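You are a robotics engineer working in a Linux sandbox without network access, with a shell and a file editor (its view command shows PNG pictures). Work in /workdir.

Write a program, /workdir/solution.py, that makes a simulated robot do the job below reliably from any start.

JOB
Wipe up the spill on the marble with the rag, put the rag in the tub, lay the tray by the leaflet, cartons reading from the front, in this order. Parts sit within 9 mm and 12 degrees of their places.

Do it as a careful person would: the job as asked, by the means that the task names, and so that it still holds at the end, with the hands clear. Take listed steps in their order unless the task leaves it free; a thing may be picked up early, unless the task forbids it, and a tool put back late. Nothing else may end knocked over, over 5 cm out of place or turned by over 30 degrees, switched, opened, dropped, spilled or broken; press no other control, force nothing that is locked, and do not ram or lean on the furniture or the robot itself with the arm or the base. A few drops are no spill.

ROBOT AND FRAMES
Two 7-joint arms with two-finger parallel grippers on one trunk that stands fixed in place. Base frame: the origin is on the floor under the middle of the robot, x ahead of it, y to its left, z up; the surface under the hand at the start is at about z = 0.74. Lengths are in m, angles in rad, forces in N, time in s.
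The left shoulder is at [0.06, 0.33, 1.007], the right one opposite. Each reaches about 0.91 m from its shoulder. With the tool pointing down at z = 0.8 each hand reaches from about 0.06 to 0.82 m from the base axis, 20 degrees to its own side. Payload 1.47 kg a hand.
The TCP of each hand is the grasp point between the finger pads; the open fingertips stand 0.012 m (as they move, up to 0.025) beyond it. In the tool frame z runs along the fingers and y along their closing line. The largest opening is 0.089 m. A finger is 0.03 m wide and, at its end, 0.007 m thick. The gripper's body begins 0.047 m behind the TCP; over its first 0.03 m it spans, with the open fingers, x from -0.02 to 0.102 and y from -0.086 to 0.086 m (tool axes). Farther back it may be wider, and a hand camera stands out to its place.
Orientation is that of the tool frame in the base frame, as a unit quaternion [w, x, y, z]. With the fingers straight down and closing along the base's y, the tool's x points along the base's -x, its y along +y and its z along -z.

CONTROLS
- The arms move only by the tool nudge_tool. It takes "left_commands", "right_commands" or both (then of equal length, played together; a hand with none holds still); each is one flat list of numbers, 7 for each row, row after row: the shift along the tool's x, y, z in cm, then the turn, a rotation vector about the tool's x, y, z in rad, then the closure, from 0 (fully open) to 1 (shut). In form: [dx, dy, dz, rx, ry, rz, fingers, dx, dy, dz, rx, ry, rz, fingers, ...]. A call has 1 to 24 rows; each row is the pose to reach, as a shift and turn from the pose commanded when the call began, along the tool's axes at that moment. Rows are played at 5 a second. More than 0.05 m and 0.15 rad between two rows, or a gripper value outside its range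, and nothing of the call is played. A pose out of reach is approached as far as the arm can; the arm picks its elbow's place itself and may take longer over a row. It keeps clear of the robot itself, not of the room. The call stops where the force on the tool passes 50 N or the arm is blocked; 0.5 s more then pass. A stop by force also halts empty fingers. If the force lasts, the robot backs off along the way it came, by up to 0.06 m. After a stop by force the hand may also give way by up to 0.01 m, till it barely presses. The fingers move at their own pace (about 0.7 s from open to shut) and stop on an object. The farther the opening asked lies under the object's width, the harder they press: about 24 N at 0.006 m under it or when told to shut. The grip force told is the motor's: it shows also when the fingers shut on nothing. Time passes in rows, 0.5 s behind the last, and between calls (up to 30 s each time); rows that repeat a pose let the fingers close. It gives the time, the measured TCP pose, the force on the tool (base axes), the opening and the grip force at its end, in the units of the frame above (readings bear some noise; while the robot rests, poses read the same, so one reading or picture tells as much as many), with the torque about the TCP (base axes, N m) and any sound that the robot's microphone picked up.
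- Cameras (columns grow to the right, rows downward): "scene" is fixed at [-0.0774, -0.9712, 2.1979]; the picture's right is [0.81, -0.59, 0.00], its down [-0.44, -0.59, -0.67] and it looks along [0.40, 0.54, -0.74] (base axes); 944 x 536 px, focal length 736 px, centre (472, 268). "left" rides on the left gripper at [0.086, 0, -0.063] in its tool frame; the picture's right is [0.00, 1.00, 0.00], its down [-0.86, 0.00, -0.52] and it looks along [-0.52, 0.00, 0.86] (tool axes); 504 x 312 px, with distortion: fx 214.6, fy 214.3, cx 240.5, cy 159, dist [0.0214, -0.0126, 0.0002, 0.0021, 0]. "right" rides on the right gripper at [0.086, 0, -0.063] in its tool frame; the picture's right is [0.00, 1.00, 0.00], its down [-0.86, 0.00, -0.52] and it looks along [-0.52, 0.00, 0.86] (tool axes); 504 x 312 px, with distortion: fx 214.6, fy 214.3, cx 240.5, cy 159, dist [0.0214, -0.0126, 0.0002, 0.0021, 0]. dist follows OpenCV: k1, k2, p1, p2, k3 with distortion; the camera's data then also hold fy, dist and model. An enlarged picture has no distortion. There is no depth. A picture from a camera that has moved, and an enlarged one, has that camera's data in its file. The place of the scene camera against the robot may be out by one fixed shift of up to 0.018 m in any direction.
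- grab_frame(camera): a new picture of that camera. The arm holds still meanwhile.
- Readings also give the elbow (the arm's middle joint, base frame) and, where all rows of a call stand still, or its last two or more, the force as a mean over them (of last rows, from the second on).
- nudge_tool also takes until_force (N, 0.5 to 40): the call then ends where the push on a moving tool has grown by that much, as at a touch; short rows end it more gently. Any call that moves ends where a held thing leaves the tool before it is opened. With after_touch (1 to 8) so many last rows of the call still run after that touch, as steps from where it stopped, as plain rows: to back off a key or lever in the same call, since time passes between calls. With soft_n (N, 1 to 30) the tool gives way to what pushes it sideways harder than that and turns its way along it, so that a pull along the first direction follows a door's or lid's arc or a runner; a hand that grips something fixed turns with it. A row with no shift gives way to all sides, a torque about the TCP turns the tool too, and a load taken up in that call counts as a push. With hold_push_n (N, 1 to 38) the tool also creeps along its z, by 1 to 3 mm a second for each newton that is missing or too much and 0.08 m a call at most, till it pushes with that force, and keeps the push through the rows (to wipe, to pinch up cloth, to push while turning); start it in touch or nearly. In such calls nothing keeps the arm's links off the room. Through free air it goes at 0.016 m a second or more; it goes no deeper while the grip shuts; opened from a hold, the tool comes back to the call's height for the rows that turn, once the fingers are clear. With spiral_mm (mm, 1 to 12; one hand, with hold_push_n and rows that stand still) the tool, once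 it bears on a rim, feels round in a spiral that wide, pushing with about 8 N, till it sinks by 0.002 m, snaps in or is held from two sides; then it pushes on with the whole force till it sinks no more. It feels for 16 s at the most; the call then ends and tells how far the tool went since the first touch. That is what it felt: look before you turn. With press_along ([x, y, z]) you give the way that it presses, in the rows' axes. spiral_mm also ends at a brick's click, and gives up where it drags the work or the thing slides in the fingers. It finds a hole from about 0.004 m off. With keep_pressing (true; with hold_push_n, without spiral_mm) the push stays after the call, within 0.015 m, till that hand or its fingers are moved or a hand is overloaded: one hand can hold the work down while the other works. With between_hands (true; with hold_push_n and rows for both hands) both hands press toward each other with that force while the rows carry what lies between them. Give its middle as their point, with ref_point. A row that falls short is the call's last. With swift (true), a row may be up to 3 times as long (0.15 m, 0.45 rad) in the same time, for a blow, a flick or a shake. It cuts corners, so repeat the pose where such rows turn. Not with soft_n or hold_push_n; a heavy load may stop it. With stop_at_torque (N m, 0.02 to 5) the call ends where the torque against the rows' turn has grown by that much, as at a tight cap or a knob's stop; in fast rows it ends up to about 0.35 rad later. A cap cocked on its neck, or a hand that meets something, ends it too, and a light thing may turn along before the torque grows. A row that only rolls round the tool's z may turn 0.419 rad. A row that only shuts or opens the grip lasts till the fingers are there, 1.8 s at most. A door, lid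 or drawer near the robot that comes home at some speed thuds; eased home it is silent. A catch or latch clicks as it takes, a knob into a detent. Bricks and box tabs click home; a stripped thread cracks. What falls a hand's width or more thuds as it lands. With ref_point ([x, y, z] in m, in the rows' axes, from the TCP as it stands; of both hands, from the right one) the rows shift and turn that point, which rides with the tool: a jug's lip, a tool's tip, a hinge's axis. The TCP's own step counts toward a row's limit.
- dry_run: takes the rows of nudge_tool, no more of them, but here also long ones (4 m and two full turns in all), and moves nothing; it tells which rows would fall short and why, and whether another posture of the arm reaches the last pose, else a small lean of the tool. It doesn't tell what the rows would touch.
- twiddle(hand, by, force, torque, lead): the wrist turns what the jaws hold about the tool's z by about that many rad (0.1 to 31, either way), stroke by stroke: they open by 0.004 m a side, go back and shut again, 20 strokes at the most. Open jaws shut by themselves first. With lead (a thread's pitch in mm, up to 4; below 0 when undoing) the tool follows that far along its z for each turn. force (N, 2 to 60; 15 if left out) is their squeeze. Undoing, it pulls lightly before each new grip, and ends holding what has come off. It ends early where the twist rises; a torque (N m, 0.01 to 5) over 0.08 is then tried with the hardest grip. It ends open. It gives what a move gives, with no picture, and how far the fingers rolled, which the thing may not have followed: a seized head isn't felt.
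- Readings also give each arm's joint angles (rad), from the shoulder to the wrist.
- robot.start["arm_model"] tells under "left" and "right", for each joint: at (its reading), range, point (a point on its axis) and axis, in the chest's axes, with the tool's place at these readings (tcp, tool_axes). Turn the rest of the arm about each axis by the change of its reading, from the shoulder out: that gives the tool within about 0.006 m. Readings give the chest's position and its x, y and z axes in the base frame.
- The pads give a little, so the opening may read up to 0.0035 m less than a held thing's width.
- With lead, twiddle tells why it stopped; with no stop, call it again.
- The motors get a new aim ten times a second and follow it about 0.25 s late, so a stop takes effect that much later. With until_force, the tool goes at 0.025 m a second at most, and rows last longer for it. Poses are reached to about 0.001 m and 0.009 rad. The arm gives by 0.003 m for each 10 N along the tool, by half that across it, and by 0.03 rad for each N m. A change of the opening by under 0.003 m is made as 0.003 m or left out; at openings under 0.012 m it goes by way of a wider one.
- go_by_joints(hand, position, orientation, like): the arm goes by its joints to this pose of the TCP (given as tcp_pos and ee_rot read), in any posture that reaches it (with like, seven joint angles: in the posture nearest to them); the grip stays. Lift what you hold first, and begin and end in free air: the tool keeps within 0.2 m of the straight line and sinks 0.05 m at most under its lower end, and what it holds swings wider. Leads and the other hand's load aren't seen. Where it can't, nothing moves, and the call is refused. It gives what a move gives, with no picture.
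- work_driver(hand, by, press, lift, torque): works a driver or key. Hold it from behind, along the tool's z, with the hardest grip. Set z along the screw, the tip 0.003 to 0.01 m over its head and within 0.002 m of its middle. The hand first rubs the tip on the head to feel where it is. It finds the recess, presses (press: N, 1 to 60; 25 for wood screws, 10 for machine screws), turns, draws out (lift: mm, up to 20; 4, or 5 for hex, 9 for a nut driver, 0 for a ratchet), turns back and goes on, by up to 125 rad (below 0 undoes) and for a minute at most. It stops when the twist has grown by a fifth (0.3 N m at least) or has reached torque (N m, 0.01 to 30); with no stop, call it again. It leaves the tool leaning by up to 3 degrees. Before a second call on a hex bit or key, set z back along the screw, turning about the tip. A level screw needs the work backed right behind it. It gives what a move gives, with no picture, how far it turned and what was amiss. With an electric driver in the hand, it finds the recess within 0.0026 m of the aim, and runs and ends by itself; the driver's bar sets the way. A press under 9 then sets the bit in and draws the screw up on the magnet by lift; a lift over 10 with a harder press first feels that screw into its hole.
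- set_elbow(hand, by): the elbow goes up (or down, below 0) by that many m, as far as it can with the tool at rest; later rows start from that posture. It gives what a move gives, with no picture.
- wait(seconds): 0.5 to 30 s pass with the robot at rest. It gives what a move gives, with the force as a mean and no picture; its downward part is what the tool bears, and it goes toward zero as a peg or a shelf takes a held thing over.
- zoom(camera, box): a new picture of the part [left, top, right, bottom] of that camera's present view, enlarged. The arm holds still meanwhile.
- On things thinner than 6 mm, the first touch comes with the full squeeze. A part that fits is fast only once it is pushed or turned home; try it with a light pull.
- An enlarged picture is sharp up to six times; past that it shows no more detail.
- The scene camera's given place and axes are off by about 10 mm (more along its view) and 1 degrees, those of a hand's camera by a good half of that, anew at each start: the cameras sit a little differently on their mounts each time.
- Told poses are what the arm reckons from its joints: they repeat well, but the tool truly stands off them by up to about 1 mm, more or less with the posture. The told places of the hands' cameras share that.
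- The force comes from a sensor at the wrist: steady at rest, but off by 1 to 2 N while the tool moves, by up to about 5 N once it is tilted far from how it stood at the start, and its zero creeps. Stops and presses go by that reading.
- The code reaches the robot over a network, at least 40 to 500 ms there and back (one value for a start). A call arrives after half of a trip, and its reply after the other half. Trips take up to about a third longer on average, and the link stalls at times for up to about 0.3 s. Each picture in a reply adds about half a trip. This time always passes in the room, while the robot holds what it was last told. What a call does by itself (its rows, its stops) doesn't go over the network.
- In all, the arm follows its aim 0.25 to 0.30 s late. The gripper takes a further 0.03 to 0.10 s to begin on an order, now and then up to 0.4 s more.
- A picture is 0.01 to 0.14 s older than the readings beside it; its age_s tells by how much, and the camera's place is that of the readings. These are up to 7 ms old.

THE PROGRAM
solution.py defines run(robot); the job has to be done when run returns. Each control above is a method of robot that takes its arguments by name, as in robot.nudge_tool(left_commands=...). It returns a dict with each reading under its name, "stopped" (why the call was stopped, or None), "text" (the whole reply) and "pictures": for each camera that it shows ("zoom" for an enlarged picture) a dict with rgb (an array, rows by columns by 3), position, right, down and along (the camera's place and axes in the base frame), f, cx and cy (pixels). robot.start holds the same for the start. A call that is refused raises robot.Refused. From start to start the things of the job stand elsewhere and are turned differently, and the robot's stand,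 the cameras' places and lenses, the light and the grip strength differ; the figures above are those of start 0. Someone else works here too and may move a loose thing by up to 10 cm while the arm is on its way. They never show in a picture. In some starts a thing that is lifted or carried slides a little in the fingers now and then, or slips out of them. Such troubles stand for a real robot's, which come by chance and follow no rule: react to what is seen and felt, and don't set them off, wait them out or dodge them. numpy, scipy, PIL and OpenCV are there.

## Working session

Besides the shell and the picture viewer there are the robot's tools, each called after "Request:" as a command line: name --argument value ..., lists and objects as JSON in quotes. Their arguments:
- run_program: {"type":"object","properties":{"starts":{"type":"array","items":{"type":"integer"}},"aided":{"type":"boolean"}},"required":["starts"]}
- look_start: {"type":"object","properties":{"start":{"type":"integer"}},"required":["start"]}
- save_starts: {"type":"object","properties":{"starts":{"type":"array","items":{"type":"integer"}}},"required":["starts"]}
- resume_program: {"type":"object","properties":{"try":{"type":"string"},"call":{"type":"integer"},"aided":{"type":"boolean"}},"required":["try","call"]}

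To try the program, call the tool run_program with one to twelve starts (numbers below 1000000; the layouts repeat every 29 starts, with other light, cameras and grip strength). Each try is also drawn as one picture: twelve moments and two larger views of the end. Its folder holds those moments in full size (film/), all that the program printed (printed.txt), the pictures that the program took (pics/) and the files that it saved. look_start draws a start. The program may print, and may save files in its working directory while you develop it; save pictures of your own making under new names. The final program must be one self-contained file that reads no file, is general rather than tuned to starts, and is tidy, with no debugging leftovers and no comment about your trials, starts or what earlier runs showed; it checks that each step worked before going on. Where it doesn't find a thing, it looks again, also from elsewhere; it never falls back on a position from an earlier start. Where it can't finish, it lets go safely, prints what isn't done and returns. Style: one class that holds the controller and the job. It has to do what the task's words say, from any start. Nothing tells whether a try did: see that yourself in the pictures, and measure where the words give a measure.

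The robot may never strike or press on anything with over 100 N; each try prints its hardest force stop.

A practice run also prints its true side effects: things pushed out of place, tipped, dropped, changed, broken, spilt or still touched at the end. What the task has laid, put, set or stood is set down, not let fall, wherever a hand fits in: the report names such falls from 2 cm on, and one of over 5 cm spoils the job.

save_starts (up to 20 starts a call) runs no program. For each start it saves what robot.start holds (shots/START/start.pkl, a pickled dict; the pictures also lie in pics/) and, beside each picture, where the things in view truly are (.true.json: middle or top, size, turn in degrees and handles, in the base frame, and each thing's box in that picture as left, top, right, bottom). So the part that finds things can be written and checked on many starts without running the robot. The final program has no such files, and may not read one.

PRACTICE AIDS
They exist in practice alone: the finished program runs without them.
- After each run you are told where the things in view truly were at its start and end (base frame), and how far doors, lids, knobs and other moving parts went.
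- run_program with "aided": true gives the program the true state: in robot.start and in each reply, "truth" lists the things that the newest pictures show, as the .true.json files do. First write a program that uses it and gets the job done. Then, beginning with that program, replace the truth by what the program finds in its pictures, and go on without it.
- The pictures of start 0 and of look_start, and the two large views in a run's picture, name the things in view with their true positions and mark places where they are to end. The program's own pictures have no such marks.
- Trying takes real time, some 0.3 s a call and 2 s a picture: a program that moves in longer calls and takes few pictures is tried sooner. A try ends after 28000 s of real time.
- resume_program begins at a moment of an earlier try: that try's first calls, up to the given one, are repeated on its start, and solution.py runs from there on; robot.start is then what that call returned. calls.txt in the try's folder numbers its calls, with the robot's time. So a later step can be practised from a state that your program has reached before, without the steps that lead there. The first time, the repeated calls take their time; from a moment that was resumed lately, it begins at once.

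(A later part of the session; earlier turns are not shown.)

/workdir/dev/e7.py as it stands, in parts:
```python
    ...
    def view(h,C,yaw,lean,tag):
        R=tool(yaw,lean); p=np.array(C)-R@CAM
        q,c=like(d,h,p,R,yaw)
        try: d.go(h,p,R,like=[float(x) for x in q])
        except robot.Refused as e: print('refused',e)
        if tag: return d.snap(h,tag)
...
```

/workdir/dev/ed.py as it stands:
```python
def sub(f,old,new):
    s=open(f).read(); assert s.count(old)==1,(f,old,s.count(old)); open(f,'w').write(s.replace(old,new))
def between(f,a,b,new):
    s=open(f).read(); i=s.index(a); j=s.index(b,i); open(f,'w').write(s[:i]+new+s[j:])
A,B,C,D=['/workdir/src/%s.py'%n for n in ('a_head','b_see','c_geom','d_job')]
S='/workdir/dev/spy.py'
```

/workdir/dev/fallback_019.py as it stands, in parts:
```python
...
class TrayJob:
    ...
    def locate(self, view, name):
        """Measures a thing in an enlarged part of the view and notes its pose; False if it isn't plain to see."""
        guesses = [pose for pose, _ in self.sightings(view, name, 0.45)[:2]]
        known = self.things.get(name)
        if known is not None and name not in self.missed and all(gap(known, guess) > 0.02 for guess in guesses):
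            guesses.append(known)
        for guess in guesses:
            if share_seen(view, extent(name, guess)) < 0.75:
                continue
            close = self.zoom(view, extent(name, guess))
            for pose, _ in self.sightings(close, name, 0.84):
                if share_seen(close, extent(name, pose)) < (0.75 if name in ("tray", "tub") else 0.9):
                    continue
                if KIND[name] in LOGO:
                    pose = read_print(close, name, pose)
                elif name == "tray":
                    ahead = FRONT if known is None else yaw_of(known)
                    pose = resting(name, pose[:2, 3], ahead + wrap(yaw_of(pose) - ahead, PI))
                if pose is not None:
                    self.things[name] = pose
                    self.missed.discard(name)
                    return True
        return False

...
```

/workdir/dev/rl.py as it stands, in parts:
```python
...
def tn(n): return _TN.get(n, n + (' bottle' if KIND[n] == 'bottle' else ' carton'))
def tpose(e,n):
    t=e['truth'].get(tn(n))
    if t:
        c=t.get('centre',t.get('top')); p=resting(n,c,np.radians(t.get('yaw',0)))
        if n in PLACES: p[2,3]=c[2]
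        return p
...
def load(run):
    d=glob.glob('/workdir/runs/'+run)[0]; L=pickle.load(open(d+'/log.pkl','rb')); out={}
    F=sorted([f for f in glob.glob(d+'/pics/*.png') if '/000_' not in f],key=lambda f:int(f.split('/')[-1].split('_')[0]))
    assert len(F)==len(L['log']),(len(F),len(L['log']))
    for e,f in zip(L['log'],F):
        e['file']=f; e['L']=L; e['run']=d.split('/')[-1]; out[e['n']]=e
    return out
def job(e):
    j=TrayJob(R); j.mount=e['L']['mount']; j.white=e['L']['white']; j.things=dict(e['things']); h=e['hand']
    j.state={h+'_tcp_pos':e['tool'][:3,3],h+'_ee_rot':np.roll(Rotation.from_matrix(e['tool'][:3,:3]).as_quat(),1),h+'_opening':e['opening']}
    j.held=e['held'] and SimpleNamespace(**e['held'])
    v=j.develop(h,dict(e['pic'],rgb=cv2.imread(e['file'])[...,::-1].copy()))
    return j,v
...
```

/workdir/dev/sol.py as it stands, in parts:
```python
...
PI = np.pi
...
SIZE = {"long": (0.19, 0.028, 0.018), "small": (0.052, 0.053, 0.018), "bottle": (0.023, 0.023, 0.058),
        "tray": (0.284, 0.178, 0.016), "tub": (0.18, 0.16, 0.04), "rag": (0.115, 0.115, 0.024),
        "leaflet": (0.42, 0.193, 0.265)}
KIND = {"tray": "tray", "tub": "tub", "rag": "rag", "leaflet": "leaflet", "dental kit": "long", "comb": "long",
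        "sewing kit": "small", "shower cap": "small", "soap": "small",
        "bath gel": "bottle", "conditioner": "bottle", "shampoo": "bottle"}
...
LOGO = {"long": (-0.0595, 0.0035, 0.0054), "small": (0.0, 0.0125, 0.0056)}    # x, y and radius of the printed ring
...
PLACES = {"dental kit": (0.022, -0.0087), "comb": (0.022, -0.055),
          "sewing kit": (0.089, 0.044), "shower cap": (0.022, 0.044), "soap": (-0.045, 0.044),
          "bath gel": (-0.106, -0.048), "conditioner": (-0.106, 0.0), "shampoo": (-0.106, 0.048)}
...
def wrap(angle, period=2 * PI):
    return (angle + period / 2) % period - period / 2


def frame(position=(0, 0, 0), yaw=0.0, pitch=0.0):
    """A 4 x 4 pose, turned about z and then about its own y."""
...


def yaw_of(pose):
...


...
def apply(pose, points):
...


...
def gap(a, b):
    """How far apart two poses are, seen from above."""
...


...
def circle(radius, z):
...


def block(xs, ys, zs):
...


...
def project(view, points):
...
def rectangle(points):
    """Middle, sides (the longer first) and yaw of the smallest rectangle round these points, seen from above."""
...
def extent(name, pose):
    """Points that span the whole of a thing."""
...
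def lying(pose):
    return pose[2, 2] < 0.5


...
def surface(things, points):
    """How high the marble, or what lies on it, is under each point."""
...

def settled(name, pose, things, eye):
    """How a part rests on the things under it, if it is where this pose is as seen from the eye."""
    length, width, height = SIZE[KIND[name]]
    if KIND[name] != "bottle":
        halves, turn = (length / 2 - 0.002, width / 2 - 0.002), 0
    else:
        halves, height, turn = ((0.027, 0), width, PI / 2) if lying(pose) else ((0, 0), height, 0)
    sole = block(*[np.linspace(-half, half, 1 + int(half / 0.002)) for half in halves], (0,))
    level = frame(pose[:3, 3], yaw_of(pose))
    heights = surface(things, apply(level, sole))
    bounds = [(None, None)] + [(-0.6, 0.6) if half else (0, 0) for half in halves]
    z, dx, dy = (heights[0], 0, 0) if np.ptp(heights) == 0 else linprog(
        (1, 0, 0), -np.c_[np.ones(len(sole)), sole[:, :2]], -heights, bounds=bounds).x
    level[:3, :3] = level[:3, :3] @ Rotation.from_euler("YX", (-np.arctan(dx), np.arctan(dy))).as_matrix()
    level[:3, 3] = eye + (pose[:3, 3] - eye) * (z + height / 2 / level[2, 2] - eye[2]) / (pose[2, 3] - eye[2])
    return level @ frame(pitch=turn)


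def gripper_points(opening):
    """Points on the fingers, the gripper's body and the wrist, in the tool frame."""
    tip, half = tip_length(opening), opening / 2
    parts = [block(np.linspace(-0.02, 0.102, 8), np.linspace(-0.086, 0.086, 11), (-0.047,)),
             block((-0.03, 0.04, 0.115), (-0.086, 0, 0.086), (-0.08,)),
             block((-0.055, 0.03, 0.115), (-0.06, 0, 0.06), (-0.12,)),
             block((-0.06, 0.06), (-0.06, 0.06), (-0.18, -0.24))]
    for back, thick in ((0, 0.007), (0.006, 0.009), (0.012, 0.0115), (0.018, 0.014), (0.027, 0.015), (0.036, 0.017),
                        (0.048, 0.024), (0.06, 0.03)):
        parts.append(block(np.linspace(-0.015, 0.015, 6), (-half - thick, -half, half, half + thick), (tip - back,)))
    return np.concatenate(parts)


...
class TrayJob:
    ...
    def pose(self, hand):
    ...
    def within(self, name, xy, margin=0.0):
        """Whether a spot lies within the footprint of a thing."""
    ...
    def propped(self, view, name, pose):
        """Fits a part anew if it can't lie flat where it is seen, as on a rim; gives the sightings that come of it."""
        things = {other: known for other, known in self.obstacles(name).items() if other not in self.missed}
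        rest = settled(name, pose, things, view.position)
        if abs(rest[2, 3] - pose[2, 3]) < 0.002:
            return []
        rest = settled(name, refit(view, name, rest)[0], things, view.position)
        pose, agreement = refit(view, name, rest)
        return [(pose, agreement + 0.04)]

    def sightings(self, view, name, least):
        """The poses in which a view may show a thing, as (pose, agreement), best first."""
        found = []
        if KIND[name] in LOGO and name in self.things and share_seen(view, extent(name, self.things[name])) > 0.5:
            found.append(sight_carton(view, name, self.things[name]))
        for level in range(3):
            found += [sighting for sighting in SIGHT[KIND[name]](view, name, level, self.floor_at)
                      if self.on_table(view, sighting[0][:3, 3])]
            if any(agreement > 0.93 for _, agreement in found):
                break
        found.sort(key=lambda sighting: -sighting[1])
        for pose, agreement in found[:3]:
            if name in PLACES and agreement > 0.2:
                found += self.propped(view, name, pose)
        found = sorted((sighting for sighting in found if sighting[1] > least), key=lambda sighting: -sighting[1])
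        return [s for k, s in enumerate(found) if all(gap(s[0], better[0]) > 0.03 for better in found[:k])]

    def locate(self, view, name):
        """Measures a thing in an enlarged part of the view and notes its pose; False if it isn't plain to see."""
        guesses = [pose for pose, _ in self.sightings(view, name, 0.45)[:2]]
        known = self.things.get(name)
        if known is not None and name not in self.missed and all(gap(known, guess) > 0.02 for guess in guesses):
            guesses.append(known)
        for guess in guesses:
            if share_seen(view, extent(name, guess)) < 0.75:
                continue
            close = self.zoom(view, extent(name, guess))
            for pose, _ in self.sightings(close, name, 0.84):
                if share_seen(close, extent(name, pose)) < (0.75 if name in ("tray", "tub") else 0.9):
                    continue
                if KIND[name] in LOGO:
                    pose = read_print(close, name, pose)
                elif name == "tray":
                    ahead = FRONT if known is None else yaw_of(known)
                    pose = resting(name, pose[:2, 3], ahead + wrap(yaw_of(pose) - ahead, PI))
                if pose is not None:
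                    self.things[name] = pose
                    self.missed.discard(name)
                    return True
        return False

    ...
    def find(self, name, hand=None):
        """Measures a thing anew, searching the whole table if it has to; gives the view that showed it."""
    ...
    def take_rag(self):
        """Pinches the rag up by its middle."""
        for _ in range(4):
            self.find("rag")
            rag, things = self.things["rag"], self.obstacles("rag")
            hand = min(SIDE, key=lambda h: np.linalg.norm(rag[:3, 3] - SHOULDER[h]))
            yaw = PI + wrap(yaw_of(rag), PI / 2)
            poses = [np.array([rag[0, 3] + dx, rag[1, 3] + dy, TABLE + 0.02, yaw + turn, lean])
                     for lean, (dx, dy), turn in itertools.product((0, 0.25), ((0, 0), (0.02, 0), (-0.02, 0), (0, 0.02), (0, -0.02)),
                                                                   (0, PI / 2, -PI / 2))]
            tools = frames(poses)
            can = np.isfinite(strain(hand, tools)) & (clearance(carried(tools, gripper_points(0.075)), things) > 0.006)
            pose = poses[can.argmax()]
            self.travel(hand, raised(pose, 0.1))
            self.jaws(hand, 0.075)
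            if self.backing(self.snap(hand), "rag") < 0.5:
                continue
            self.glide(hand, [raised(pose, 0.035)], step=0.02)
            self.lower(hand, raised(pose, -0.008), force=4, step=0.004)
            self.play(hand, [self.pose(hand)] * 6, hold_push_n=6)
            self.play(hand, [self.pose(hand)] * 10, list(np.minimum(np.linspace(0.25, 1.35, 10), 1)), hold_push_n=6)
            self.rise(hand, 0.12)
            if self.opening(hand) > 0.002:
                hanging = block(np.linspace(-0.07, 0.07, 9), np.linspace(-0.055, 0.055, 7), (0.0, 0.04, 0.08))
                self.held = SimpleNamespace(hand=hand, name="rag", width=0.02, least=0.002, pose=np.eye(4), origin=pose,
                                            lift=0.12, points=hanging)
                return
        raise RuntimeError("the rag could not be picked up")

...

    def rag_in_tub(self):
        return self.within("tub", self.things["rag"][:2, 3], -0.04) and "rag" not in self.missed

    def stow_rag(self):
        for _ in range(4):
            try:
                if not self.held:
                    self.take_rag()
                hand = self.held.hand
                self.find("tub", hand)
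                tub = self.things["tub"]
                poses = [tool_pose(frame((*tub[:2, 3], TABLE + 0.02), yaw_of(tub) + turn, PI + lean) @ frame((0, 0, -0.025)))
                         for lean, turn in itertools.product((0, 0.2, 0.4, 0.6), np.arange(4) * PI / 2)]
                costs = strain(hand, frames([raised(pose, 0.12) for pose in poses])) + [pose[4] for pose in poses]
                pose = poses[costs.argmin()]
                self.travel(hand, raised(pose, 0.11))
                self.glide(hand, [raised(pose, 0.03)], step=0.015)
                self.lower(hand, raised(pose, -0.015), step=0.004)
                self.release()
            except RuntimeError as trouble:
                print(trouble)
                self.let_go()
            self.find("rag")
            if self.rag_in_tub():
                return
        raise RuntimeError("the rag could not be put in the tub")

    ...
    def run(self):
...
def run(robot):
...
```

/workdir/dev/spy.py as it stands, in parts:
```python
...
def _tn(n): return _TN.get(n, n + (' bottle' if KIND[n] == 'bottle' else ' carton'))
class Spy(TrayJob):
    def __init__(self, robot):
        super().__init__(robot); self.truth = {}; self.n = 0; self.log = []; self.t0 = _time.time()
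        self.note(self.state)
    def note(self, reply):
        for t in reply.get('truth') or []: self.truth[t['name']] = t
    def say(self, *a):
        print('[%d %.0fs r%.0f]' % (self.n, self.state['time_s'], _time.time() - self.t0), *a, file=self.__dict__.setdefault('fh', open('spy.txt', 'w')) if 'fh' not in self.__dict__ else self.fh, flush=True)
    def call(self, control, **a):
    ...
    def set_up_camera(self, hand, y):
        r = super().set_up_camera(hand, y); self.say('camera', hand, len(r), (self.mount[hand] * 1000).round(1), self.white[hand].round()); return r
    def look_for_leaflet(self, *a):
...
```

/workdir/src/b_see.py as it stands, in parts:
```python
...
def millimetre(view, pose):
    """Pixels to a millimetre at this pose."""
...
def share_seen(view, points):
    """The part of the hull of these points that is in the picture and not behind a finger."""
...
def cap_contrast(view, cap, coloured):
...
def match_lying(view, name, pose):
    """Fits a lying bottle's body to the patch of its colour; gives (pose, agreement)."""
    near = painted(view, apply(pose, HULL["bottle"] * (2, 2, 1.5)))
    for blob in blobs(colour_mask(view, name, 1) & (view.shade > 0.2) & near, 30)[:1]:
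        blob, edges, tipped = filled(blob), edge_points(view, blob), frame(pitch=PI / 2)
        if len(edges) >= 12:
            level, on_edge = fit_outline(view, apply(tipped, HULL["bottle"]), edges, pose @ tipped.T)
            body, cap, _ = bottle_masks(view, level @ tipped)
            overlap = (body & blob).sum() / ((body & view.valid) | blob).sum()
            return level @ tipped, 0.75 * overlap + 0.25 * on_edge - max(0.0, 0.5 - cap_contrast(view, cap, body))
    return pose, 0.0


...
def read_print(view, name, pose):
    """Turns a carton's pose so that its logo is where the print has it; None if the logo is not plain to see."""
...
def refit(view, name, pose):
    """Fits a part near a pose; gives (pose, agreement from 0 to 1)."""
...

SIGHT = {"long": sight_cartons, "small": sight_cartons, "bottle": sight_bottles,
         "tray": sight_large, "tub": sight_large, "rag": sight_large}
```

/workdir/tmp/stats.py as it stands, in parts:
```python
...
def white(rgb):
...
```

View /workdir/tmp/a.png

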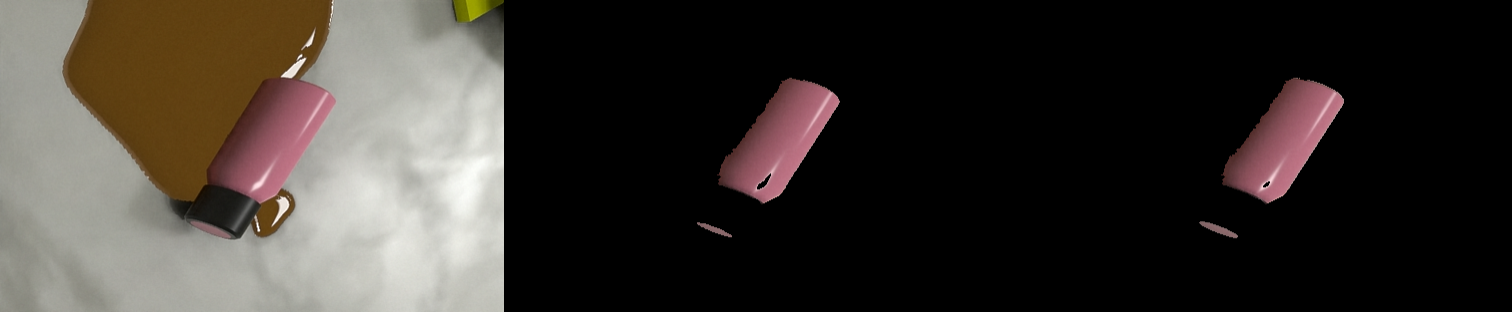

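```bash
cd /workdir && PYTHONPATH=dev python - <<'E'
from ed import *
sub(B,'0.75 * overlap + 0.25 * on_edge - max(0.0, 0.5 - cap_contrast(view, cap, body))','0.12 + 0.75 * overlap + 0.25 * on_edge - max(0.0, 0.5 - cap_contrast(view, cap, body))')
sub(C,'return pose[2, 2] < 0.5','return pose[2, 2] < 0.7')
sub(C,'''        halves, turn = (length / 2 - 0.002, width / 2 - 0.002), 0
    else:
        halves, height, turn = ((0.027, 0), width, PI / 2) if lying(pose) else ((0, 0), height, 0)
''','''        halves, turn = (length / 2 - 0.002, width / 2 - 0.002), 0
    else:
        halves, height, turn = ((0.027, 0), width, PI / 2) if lying(pose) else ((0, 0), height, 0)
    weight = (1, -0.004 * lying(pose), 0)
''')
sub(C,'''        (1, 0, 0), -np.c_''','''        weight, -np.c_''')
sub(B,'''SIGHT = {''','''def distinct(sightings, apart):
    """The sightings, best first, without those that lie nearer than that to a better one."""
    ranked = sorted(sightings, key=lambda sighting: -sighting[1])
    return [s for k, s in enumerate(ranked) if all(gap(s[0], better[0]) > apart for better in ranked[:k])]


SIGHT = {''')
between(D,'''        found.sort(key=lambda sighting: -sighting[1])''','''    def locate''','''        for pose, agreement in distinct(found, 0.002)[:4]:
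            if name in PLACES and agreement > 0.2:
                found += self.propped(view, name, pose)
        return distinct([sighting for sighting in found if sighting[1] > least], 0.03)

''')
E
./mk.sh final; python tmp/bo.py 018_* 017_* | sed 's/np.float64//g'
```

```text
  241 src/a_head.py   326 src/b_see.py   247 src/c_geom.py   803 src/d_job.py  1617 total standing 217 accepted 216 wrong kind []
  err [1.1 2.4 3.5 4.3] bad [('018_start2', 270, 'cond', 4)]
  low []
lying 68 accepted 67 wrong kind []
  err [ 1.9  7.2 14.8 14.8] bad [('017_start0', 85, 'cond', 5), ('018_start15', 440, 'sham', 7), ('018_start15', 441, 'sham', 7), ('018_start15', 442, 'sham', 7), ('018_start15', 446, 'sham', 7), ('018_start15', 449, 'sham', 7), ('018_start15', 458, 'sham', 7), ('018_start18', 252, 'cond', 15), ('018_start18', 253, 'cond', 14), ('018_start18', 254, 'cond', 15), ('018_start18', 259, 'cond', 15), ('018_start18', 260, 'cond', 14), ('018_start18', 261, 'cond', 15), ('018_start2', 202, 'bath', 4), ('018_start2', 203, 'bath', 4), ('018_start2', 204, 'bath', 4), ('018_start2', 208, 'bath', 5)]
  low [('start0', 86, 'cond', 0.82, (2.7))]
34.7062931060791
```

```bash
cd /workdir && python tmp/det.py 018_start18:cond:252 018_start15:sham:440 | grep -v 'lv [12]'; python - <<'E'
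import sys; sys.path.insert(0,'dev')
from rl import *
e=load('018_start18')[252]
for n in ('dental kit','shower cap','soap','conditioner'): print(n,e['things'][n][:3,3].round(4),np.degrees(yaw_of(e['things'][n])).round(1),e['truth'][tn(n)])
E
```

```text
018_start18 252 true [0.655 0.083 0.772] 89
   lv 0 S 0.622 err 19.5 z 0.772 []
   lv 0 L 1.003 err 0.7 z 0.754 ['1.014 err 0.9 z 0.773 tilt 59']
   lv 0 L 0.979 err 16.2 z 0.754 ['1.096 err 14.8 z 0.767 tilt 113']
018_start15 440 true [0.636 0.209 0.772] 91
   lv 0 S 0.657 err 2.7 z 0.772 []
   lv 0 L 1.085 err 7.0 z 0.754 ['1.070 err 1.4 z 0.772 tilt 90']
   lv 0 L 0.793 err 8.4 z 0.754 ['0.800 err 13.9 z 0.772 tilt 90']
dental kit [0.6292 0.0795 0.7521] -95.2 {'name': 'dental kit carton', 'centre': [0.627, 0.078, 0.752], 'size': [0.19, 0.028, 0.018], 'yaw': -95.0, 'tilt': 0, 'foot_top_z': [0.743, 0.761]}
shower cap [0.6799 0.0733 0.7516] -94.6 {'name': 'shower cap carton', 'centre': [0.678, 0.072, 0.752], 'size': [0.052, 0.053, 0.018], 'yaw': -94.0, 'tilt': 0, 'foot_top_z': [0.743, 0.761]}
soap [0.6844 0.1412 0.7518] -95.1 {'name': 'soap carton', 'centre': [0.683, 0.14, 0.752], 'size': [0.052, 0.053, 0.018], 'yaw': -95.0, 'tilt': 0, 'foot_top_z': [0.743, 0.761]}
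conditioner [0.6592 0.0917 0.7722] 70.8 {'name': 'conditioner bottle', 'centre': [0.655, 0.083, 0.772], 'size': [0.023, 0.023, 0.058], 'yaw': 161.0, 'tilt': 89, 'foot_top_z': [0.758, 0.786]}
```

```bash
cd /workdir && PYTHONPATH=dev python - <<'E'
from ed import *
between(C,'def settled','def gripper_points','''def settled(name, pose, things, eye):
    """How a part rests on the things under it, if it is where this pose is as seen from the eye."""
    length, width, height = SIZE[KIND[name]]
    sole, slopes, middle, turn = np.zeros((1, 3)), (0, 0), 0.0, 0.0
    if KIND[name] != "bottle":
        sole = block(*[np.linspace(0.002 - s / 2, s / 2 - 0.002, int(s / 0.004)) for s in (length, width)], (0,))
        slopes = (0.6, 0.6)
    elif lying(pose):
        sole = block(np.linspace(-0.027, 0.027, 14), np.linspace(-0.008, 0.008, 9), (0,))
        sole[:, 2] = width / 2 - np.sqrt(width ** 2 / 4 - sole[:, 1] ** 2)
        height, slopes, middle, turn = width, (0.6, 0), -0.004, PI / 2
    level = frame(pose[:3, 3], yaw_of(pose))
    heights = surface(things, apply(level, sole))
    z, dx, dy = (heights[0], 0, 0) if np.ptp(heights) == 0 else linprog(
        (1, middle, 0), -np.c_[np.ones(len(sole)), sole[:, :2]], sole[:, 2] - heights,
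        bounds=[(None, None)] + [(-slope, slope) for slope in slopes]).x
    level[:3, :3] = level[:3, :3] @ Rotation.from_euler("YX", (-np.arctan(dx), np.arctan(dy))).as_matrix()
    level[:3, 3] = eye + (pose[:3, 3] - eye) * (z + height / 2 / level[2, 2] - eye[2]) / (pose[2, 3] - eye[2])
    return level @ frame(pitch=turn)


''')
sub(D,'''        rest = settled(name, refit(view, name, rest)[0], things, view.position)
        pose, agreement = refit(view, name, rest)
        return [(pose, agreement + 0.04)]''','''        sunk = surface(things, pose[None, :3, 3])[0] > pose[2, 3]
        rest = settled(name, refit(view, name, rest)[0], things, view.position)
        pose, agreement = refit(view, name, rest)
        return [(pose, agreement + 0.04 + 0.05 * sunk)]''')
E
./mk.sh final; python tmp/bo.py 018_* 017_* | sed 's/np.float64//g'; cat tmp/pg.py
```

```text
  241 src/a_head.py   326 src/b_see.py   249 src/c_geom.py   804 src/d_job.py  1620 total standing 217 accepted 216 wrong kind []
  err [1.1 2.4 3.5 4.3] bad [('018_start2', 270, 'cond', 4)]
  low []
lying 68 accepted 67 wrong kind []
  err [1.4 4.4 7.2 7.3] bad [('017_start0', 85, 'cond', 5), ('018_start15', 440, 'sham', 7), ('018_start15', 441, 'sham', 7), ('018_start15', 442, 'sham', 7), ('018_start15', 446, 'sham', 7), ('018_start15', 449, 'sham', 7), ('018_start2', 202, 'bath', 4), ('018_start2', 203, 'bath', 4), ('018_start2', 204, 'bath', 4), ('018_start2', 208, 'bath', 5)]
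  low [('start0', 86, 'cond', 0.82, (2.7))]
34.61449837684631
import sys; sys.path.insert(0,'/workdir/dev')
from rl import *
from multiprocessing import Pool
def one(run):
    E=load(run); out=[]; L=next(iter(E.values()))['L']
    for h,y in (('left',0.25),('right',-0.2)):
        L['mount'][h]=np.zeros(6)
        V=[job(e)[1] for e in E.values() if e['hand']==h and 'set_up_camera' in e['where']]
        L['mount'][h]=calibrate(V,(0.5,y))[0]
    for n,e in E.items():
        if e['where'][-2:]==['pick','snap']:
            j,v=job(e); tip=apply(e['tool'],(0,0,0.02))
            name=min(PLACES,key=lambda k:np.linalg.norm(j.things[k][:2,3]-tip[:2]))
            if np.linalg.norm(j.things[name][:2,3]-tip[:2])>0.05: continue
            t=tpose(e,name); k=j.things[name]
            f=sight_carton if KIND[name] in LOGO else match_bottle
            row=[]
            for sh in ((0,0),(0.003,0.002),(0.015,0),(-0.04,0)):
                p,a=f(v,name,k@frame((*sh,0))); d=(np.linalg.inv(frame((0,0,0),yaw_of(e['tool'])))@(p-t))[:2,3]*1000
                row.append('%.2f(%.0f,%.0f)'%(a,*d))
            out.append('%s %d %s %s z%.2f moved %.0f: %s'%(run[9:],n,KIND[name],name[:4],tip[2],gap(t,k)*1000,' '.join(row)))
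    return out
with Pool(2) as p: O=sum(p.map(one,['013_start%d'%s for s in (0,1,8,9,21)]),[])
print('\n'.join(sorted(O,key=lambda l:(l.split()[2],l.split()[4]))))
```

```bash
cd /workdir && PYTHONPATH=dev python - <<'E'
from ed import *
sub(D,'''        sunk = surface(things, pose[None, :3, 3])[0] > pose[2, 3]
        rest = settled(name, refit(view, name, rest)[0], things, view.position)
        pose, agreement = refit(view, name, rest)
        return [(pose, agreement + 0.04 + 0.05 * sunk)]''','''        rest, agreement = refit(view, name, settled(name, refit(view, name, rest)[0], things, view.position))
        return [(rest, agreement + (0.04 if rest[2, 3] < pose[2, 3] + 0.012 else 0.08))]''')
E
./mk.sh final; python tmp/bo.py 018_* | sed 's/np.float64//g'; cat > tmp/ca.py <<'E'
import sys; sys.path.insert(0,'dev')
from rl import *
from multiprocessing import Pool
C=[n for n in PLACES if KIND[n] in LOGO]
def one(run):
    out=[]; E=load(run.split('/')[-1])
    for n,e in E.items():
        if 'locate' not in e['where'] or e['hand'] not in e['L']['white']: continue
        j,v=job(e); best=None
        for b in C:
            t=e['truth'].get(tn(b))
            if not t or (e['held'] and e['held']['name']==b): continue
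            P=tpose(e,b); d=np.linalg.norm(project(v,P[:3,3])-(252,156))
            if share_seen(v,extent(b,P))>0.92 and d<40 and millimetre(v,P)>1.3 and (KIND[b]=='long' or millimetre(v,P)>2): 
                s=[x for x in j.sightings(v,b,0.1) if gap(x[0],P)<0.06]
                if not s: out.append((run[9:],n,b,0,99,None,t['tilt'])); continue
                p,a=s[0]; r=read_print(v,b,p)
                out.append((run[9:],n,b,float(a),1000*gap(p,P),None if r is None else abs(np.degrees(wrap(yaw_of(r)-yaw_of(P)))),t['tilt']))
    return out
with Pool(2) as p: O=sum(p.map(one,sorted(sum([glob.glob('runs/'+a) for a in sys.argv[1:]],[]))),[])
for b in C:
    Q=[o for o in O if o[2]==b]; ok=[o for o in Q if o[3]>0.84 and o[5] is not None]
    print(b,len(Q),len(ok),np.percentile([o[4] for o in ok],[50,90,100]).round(1),'yaw',max(o[5] for o in ok).round(1))
    print('   low',[(o[0],o[1],round(o[3],2),round(float(o[4]),1),o[5] is not None,o[6]) for o in Q if o not in ok])
    print('   bad',[(o[0],o[1],round(o[3],2),round(float(o[4]),1),o[6]) for o in ok if o[4]>3.5])
E
python tmp/ca.py 018_* 017_*
```

```text
  241 src/a_head.py   326 src/b_see.py   249 src/c_geom.py   802 src/d_job.py  1618 total standing 179 accepted 178 wrong kind []
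  err [1.  2.4 3.5 4.3] bad [('018_start2', 270, 'cond', 4)]
  low []
lying 66 accepted 66 wrong kind []
  err [1.3 2.9 4.4 4.5] bad [('018_start2', 202, 'bath', 4), ('018_start2', 203, 'bath', 4), ('018_start2', 204, 'bath', 4), ('018_start2', 208, 'bath', 5)]
  low []
28.155850648880005
dental kit 60 60 [1.  1.8 3.1] yaw 0.8
   low []
   bad []
comb 68 68 [0.8 1.4 3.7] yaw 1.0
   low []
   bad [('start2', 204, 0.88, 3.7, 0)]
sewing kit 48 46 [0.9 1.5 3.5] yaw 0.7
   low [('start11', 317, 0.79, 0.7, True, 0), ('start15', 344, 0.82, 1.1, True, 0)]
   bad [('start2', 205, 1.0, 3.5, 0)]
shower cap 53 49 [0.8 1.4 4.5] yaw 0.7
   low [('start18', 226, 0.69, 1.1, True, 0), ('start18', 233, 0.79, 2.3, True, 0), ('start18', 237, 0.79, 2.5, True, 0), ('start18', 240, 0.75, 1.7, True, 0)]
   bad [('start2', 206, 1.0, 4.5, 0)]
soap 53 44 [0.8 1.3 3.9] yaw 0.9
   low [('start11', 319, 0.81, 1.9, True, 0), ('start15', 269, 0.77, 0.2, True, 0), ('start15', 446, 0.73, 1.2, True, 0), ('start15', 526, 0.81, 0.8, True, 0), ('start15', 536, 0.81, 0.8, True, 0), ('start15', 558, 0.77, 1.0, True, 0), ('start15', 569, 0.77, 0.5, True, 0), ('start2', 177, 0.77, 0.8, True, 0), ('start2', 318, 0.77, 0.8, True, 0)]
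   bad [('start2', 207, 1.0, 3.9, 0)]
```

```bash
cd /workdir && PYTHONPATH=dev python - <<'E'
from ed import *
sub(D,'for pose, _ in self.sightings(close, name, 0.84):','for pose, _ in self.sightings(close, name, 0.7 if KIND[name] in LOGO else 0.84):')
E
./mk.sh final; echo
ls runs | tr '\n' ' '; ls tmp | tr '\n' ' '; for r in runs/00[1-4]*; do echo; echo $r; ls $r/pics | grep png | tr '\n' ' '; done
```

```text
  241 src/a_head.py   326 src/b_see.py   249 src/c_geom.py   802 src/d_job.py  1618 total 
003_start9 004_start6 005_start6 006_start10 007_start10 008_start10 009_start3 010_start30 010_start41 010_start52 010_start63 011_start0 011_start14 011_start16 011_start19 011_start2 011_start21 011_start24 011_start8 012_start0 012_start1 012_start9 013_start0 013_start1 013_start14 013_start21 013_start8 013_start9 014_start1 015_start1 016_start1 017_start0 017_start1 017_start12 017_start17 017_start4 017_start5 017_start7 017_start9 018_start11 018_start13 018_start14 018_start15 018_start18 018_start2 018_start3 018_start6 019_start20 019_start22 019_start23 019_start25 D.pkl a.png after.txt before.txt bo.py ca.py det.py fp.py half.py inh.py lay.py leaf_all.png leaf_all.py ly.py m0.png m12.png m18.png m24.png m6.png mont.py mv.py out.pkl pg.py plan.py stats.py stats2.py tr.py trayavg.py truth.txt v1.py v2.py v3.py v4.py v5.py 
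runs/003_start9
000_left.png 000_right.png 000_scene.png 
runs/004_start6
000_left.png 000_right.png 000_scene.png 001_zoom.png 002_zoom.png 003_zoom.png 004_zoom.png 005_left.png 
```

```bash
cd /workdir && cat tmp/plan.py; ls runs/005_start6/pics runs/006_start10/pics runs/007_start10/pics| grep png | tr '\n' ' '; ls pics | head
```

```text
import cv2,numpy as np
from scipy.optimize import least_squares
im=cv2.imread('runs/011_start0/pics/038_zoom.png'); k=504/470
g=cv2.cvtColor(im,cv2.COLOR_BGR2GRAY).astype(np.float32)
# rough homography from carton corners (montage px) then refine with the outer edges
src=np.float32([[1077-940,79],[1293-940,84],[1292-940,241],[1070-940,237]])*k
dst=np.float32([[116,-70],[-74,-70],[-74,70],[116,70]])
S=4; toS=lambda d: np.float32(np.c_[(d[:,0]+160)*S,(100-d[:,1])*S])
H=cv2.getPerspectiveTransform(src,toS(dst))
for it in range(3):
    r=cv2.warpPerspective(im,H,(320*S,200*S),flags=cv2.INTER_CUBIC); G=cv2.cvtColor(r,cv2.COLOR_BGR2GRAY).astype(float)
    def edge(prof,x0):  # outermost crossing from the paper
        t=(np.median(prof[:12])+prof.min())/2; i=np.argmax(prof<t); return x0+i-1+(prof[i-1]-t)/(prof[i-1]-prof[i])
    L=[(edge(G[y,50:110],50),y) for y in range(160,640,10)]
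    Rr=[(1240-edge(G[y,1240:1170:-1],0),y) for y in range(160,640,10)]
    T=[(x,edge(G[20:80,x],20)) for x in range(200,1080,10)]
    B=[(x,780-edge(G[780:720:-1,x],0)) for x in range(200,1080,10)]
    ln=lambda P:(lambda v:np.cross([v[2],v[3],1],[v[2]+v[0],v[3]+v[1],1]))(cv2.fitLine(np.float32(P),cv2.DIST_HUBER,0,.01,.01).ravel())
    X=lambda a,b:(lambda c:c[:2]/c[2])(np.cross(ln(a),ln(b)))
    q=np.float32([X(L,T),X(Rr,T),X(Rr,B),X(L,B)])
    H=cv2.getPerspectiveTransform(q,toS(np.array([[-142.3,89.3],[142.3,89.3],[142.3,-89.3],[-142.3,-89.3]])))@H
cv2.imwrite('tmp/a.png',r)
hsv=cv2.cvtColor(cv2.GaussianBlur(r,(0,0),1),cv2.COLOR_BGR2HSV)
m=((hsv[...,1]>80)|(hsv[...,2]<70)).astype(np.uint8); m=cv2.morphologyEx(m,cv2.MORPH_OPEN,np.ones((9,9),np.uint8))
n,l,st,c=cv2.connectedComponentsWithStats(m)
for i in range(1,n):
    (x,y),(w,h),a=cv2.minAreaRect(np.argwhere(l==i)[:,::-1].astype(np.float32))
    print('%.1f %.1f  size %.1f %.1f ang %.1f'%(x/S-160,100-y/S,w/S,h/S,a),r[int(y),int(x)][::-1])
000_left.png 000_right.png 000_scene.png 004_left.png 005_zoom.png 007_left.png 010_left.png 014_left.png 016_left.png 020_left.png 021_scene.png 000_left.png 000_right.png 000_scene.png 046_left.png 047_zoom.png 051_right.png 053_right.png 054_right.png 056_right.png 059_right.png 063_right.png 064_zoom.png 067_right.png 068_zoom.png 073_right.png 074_zoom.png 079_right.png 080_zoom.png 
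```

```bash
cd /workdir && python tmp/plan.py && python - <<'E'
import sys; sys.path.insert(0,'dev')
from sol import *
im=cv2.imread('tmp/a.png'); S=4
for n,(x,y) in PLACES.items():
    l,w,_=SIZE[KIND[n]]; c=np.array([(x*1000+160)*S,(100-y*1000)*S])
    if KIND[n]=='bottle': cv2.circle(im,tuple(np.round(c).astype(int).tolist()),46,(0,0,255),1)
    else: cv2.rectangle(im,np.round(c-(l*2000,w*2000)).astype(int).tolist(),np.round(c+(l*2000,w*2000)).astype(int).tolist(),(0,0,255),1)
cv2.imwrite('tmp/a.png',im)
E
```

```text
-45.0 44.0  size 52.5 53.5 ang -0.0 [29 33 52]
21.9 44.1  size 53.8 52.8 ang 90.0 [60 39 30]
88.9 44.0  size 53.5 52.8 ang 90.0 [34 52 38]
-110.8 52.6  size 9.3 22.8 ang 44.5 [46 50 35]
-104.9 46.8  size 14.5 14.2 ang 90.0 [63 85 30]
-105.0 -0.9  size 13.2 13.5 ang 90.0 [138  78  86]
21.5 -8.5  size 27.5 189.5 ang 90.0 [35 34 32]
-105.8 -38.0  size 2.9 9.6 ang 88.0 [107  89  63]
-105.7 -48.1  size 16.1 15.0 ang 45.0 [147 104  30]
-29.4 -48.4  size 10.2 20.2 ang 90.0 [58 48 72]
95.1 -45.2  size 4.0 5.2 ang 90.0 [63 53 78]
-62.0 -46.2  size 5.5 9.0 ang 90.0 [58 48 71]
-6.6 -46.6  size 5.2 10.4 ang 68.2 [56 46 68]
1.6 -46.0  size 5.0 4.2 ang 90.0 [57 47 71]
42.2 -46.4  size 5.8 5.5 ang 90.0 [60 50 75]
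55.0 -45.8  size 4.5 5.0 ang 90.0 [60 51 75]
-116.1 -47.8  size 7.0 2.8 ang 90.0 [84 70 47]
34.1 -45.1  size 2.2 2.2 ang 90.0 [60 50 75]
-95.6 -48.3  size 2.7 7.6 ang 2.6 [138 117  82]
18.0 -46.2  size 3.0 3.5 ang 90.0 [58 48 72]
48.9 -46.6  size 3.8 5.2 ang 90.0 [60 50 76]
64.2 -46.4  size 3.8 4.5 ang 90.0 [60 50 74]
-15.1 -47.5  size 5.0 5.8 ang 90.0 [60 49 72]
83.1 -47.8  size 5.5 4.2 ang 90.0 [62 51 76]
105.5 -46.4  size 2.8 2.0 ang 90.0 [65 54 80]
71.6 -46.5  size 2.0 2.2 ang 90.0 [63 53 79]
29.8 -47.0  size 2.0 2.0 ang 90.0 [59 49 74]
111.6 -47.5  size 3.0 5.2 ang 90.0 [65 54 81]
-43.0 -51.0  size 9.0 6.0 ang 90.0 [58 48 73]
8.5 -48.6  size 2.8 2.5 ang 90.0 [58 47 71]
68.4 -48.8  size 2.5 2.2 ang 90.0 [63 52 77]
74.4 -49.0  size 2.5 2.2 ang 90.0 [63 52 77]
-66.9 -50.1  size 3.8 2.8 ang 90.0 [58 47 70]
-50.0 -50.2  size 2.0 2.0 ang 90.0 [55 46 69]
36.5 -51.4  size 4.8 4.5 ang 90.0 [60 50 74]
90.2 -51.1  size 3.8 4.5 ang 90.0 [61 51 76]
78.1 -51.0  size 2.5 2.2 ang 90.0 [62 52 78]
62.0 -54.5  size 9.0 7.5 ang 90.0 [61 52 75]
108.6 -58.4  size 16.8 8.8 ang 90.0 [66 56 81]
-9.9 -52.8  size 4.0 2.8 ang 90.0 [55 44 69]
94.4 -51.8  size 2.5 2.8 ang 90.0 [62 51 76]
-15.5 -53.9  size 5.8 7.0 ang 90.0 [58 48 73]
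11.4 -53.0  size 2.5 2.2 ang 90.0 [60 49 74]
50.0 -53.6  size 2.8 2.0 ang 90.0 [61 49 75]
73.4 -53.1  size 2.2 2.8 ang 90.0 [61 51 77]
-27.5 -58.5  size 12.0 5.5 ang 90.0 [59 49 73]
19.0 -55.0  size 3.5 2.0 ang 90.0 [59 49 74]
92.0 -56.8  size 6.0 4.5 ang 90.0 [64 52 78]
88.9 -55.1  size 2.2 2.2 ang 90.0 [62 52 77]
-0.4 -56.0  size 2.0 2.2 ang 90.0 [60 49 73]
10.5 -58.8  size 5.0 11.3 ang 43.8 [59 49 74]
95.7 -58.9  size 3.8 7.7 ang 9.5 [62 51 76]
72.9 -56.6  size 2.2 2.2 ang 90.0 [64 53 78]
82.2 -57.4  size 2.2 2.0 ang 90.0 [60 50 75]
-69.5 -57.5  size 2.0 2.0 ang 90.0 [58 48 71]
48.1 -58.1  size 2.2 2.8 ang 90.0 [62 51 77]
101.6 -59.0  size 2.5 2.2 ang 90.0 [62 52 77]
-41.4 -60.2  size 3.0 2.8 ang 90.0 [58 47 69]
-59.8 -62.9  size 3.7 8.9 ang 39.8 [57 46 68]
34.9 -62.4  size 6.8 3.2 ang 90.0 [60 50 74]
46.2 -61.9  size 4.2 3.0 ang 90.0 [61 50 74]
-51.2 -61.4  size 2.8 4.0 ang 90.0 [56 46 68]
31.1 -61.8  size 3.5 3.2 ang 90.0 [62 50 76]
60.6 -61.9  size 3.2 2.8 ang 90.0 [61 50 75]
65.7 -63.8  size 7.2 4.7 ang 80.0 [63 52 77]
79.2 -61.5  size 2.5 2.5 ang 90.0 [62 51 76]
51.1 -61.5  size 2.0 3.2 ang 90.0 [62 50 75]
86.2 -62.2  size 3.5 3.5 ang 90.0 [62 51 77]
2.6 -62.6  size 2.2 2.8 ang 90.0 [58 47 71]
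76.1 -63.8  size 4.0 2.8 ang 90.0 [63 53 78]
-7.1 -63.6  size 2.8 2.2 ang 90.0 [57 47 70]
-42.4 -64.2  size 2.5 2.8 ang 90.0 [56 45 68]
81.4 -64.4  size 2.2 3.2 ang 90.0 [62 51 79]
18.9 -64.9  size 2.8 2.8 ang 90.0 [58 48 74]
15.9 -65.6  size 2.8 2.2 ang 90.0 [60 48 72]
51.0 -65.5  size 2.0 2.5 ang 90.0 [60 51 75]
```

View /workdir/tmp/a.png

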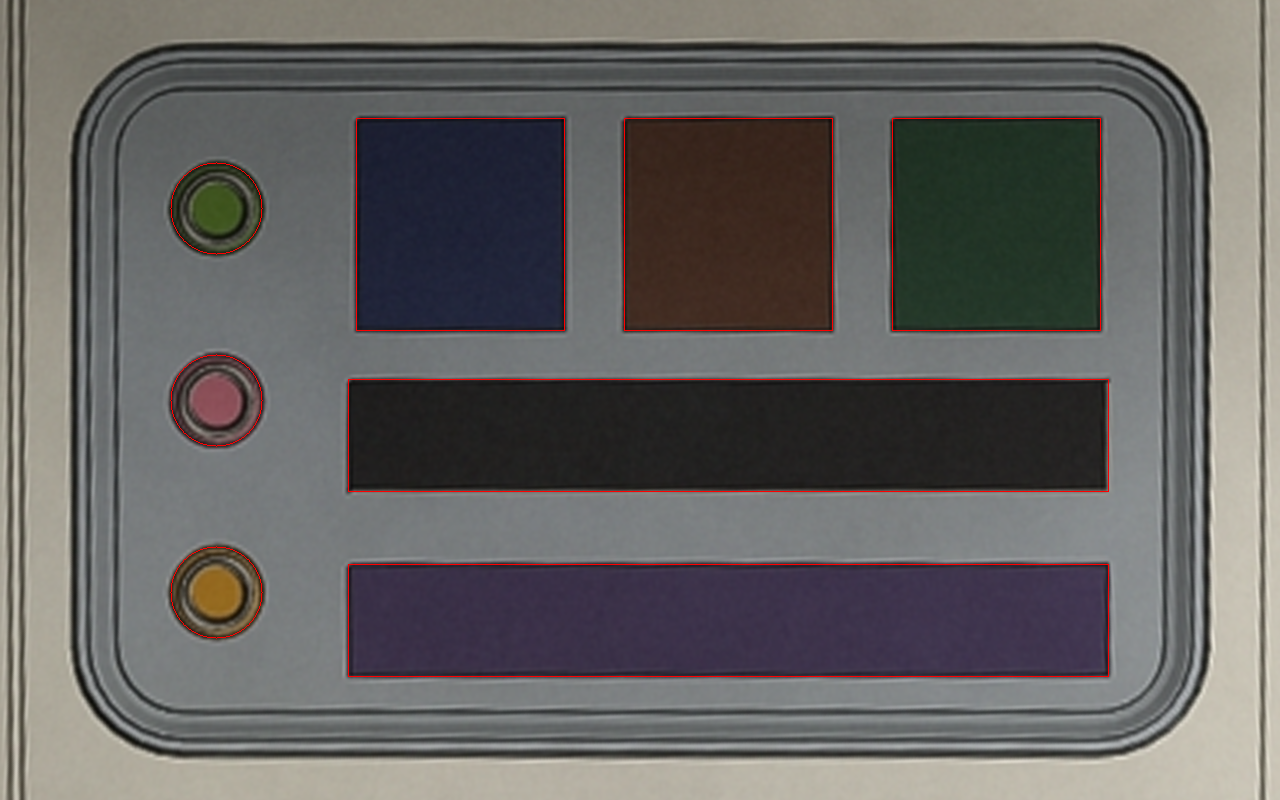

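```bash
cd /workdir && PYTHONPATH=dev python - <<'E'
from ed import *
sub(D,'''    def rag_in_tub(self):
        return self.within("tub", self.things["rag"][:2, 3], -0.04) and "rag" not in self.missed
''','''    def rag_in_tub(self):
        if not self.locate(self.find("tub"), "rag"):
            self.find("rag")
        return self.within("tub", self.things["rag"][:2, 3], -0.05)
''')
sub(D,'''            self.find("rag")
            if self.rag_in_tub():''','''            if self.rag_in_tub():''')
sub(S,'''class Spy(TrayJob):''','''_cal = calibrate; _left = []
def calibrate(views, middle):
    r = _cal(views, middle); _left.append(round(r[1] * 1000, 2)); return r
class Spy(TrayJob):''')
sub(S,"self.white[hand].round()); return r","self.white[hand].round(), _left); return r")
E
./mk.sh all
```

```text
  241 src/a_head.py   326 src/b_see.py   249 src/c_geom.py   803 src/d_job.py  1619 total 
```

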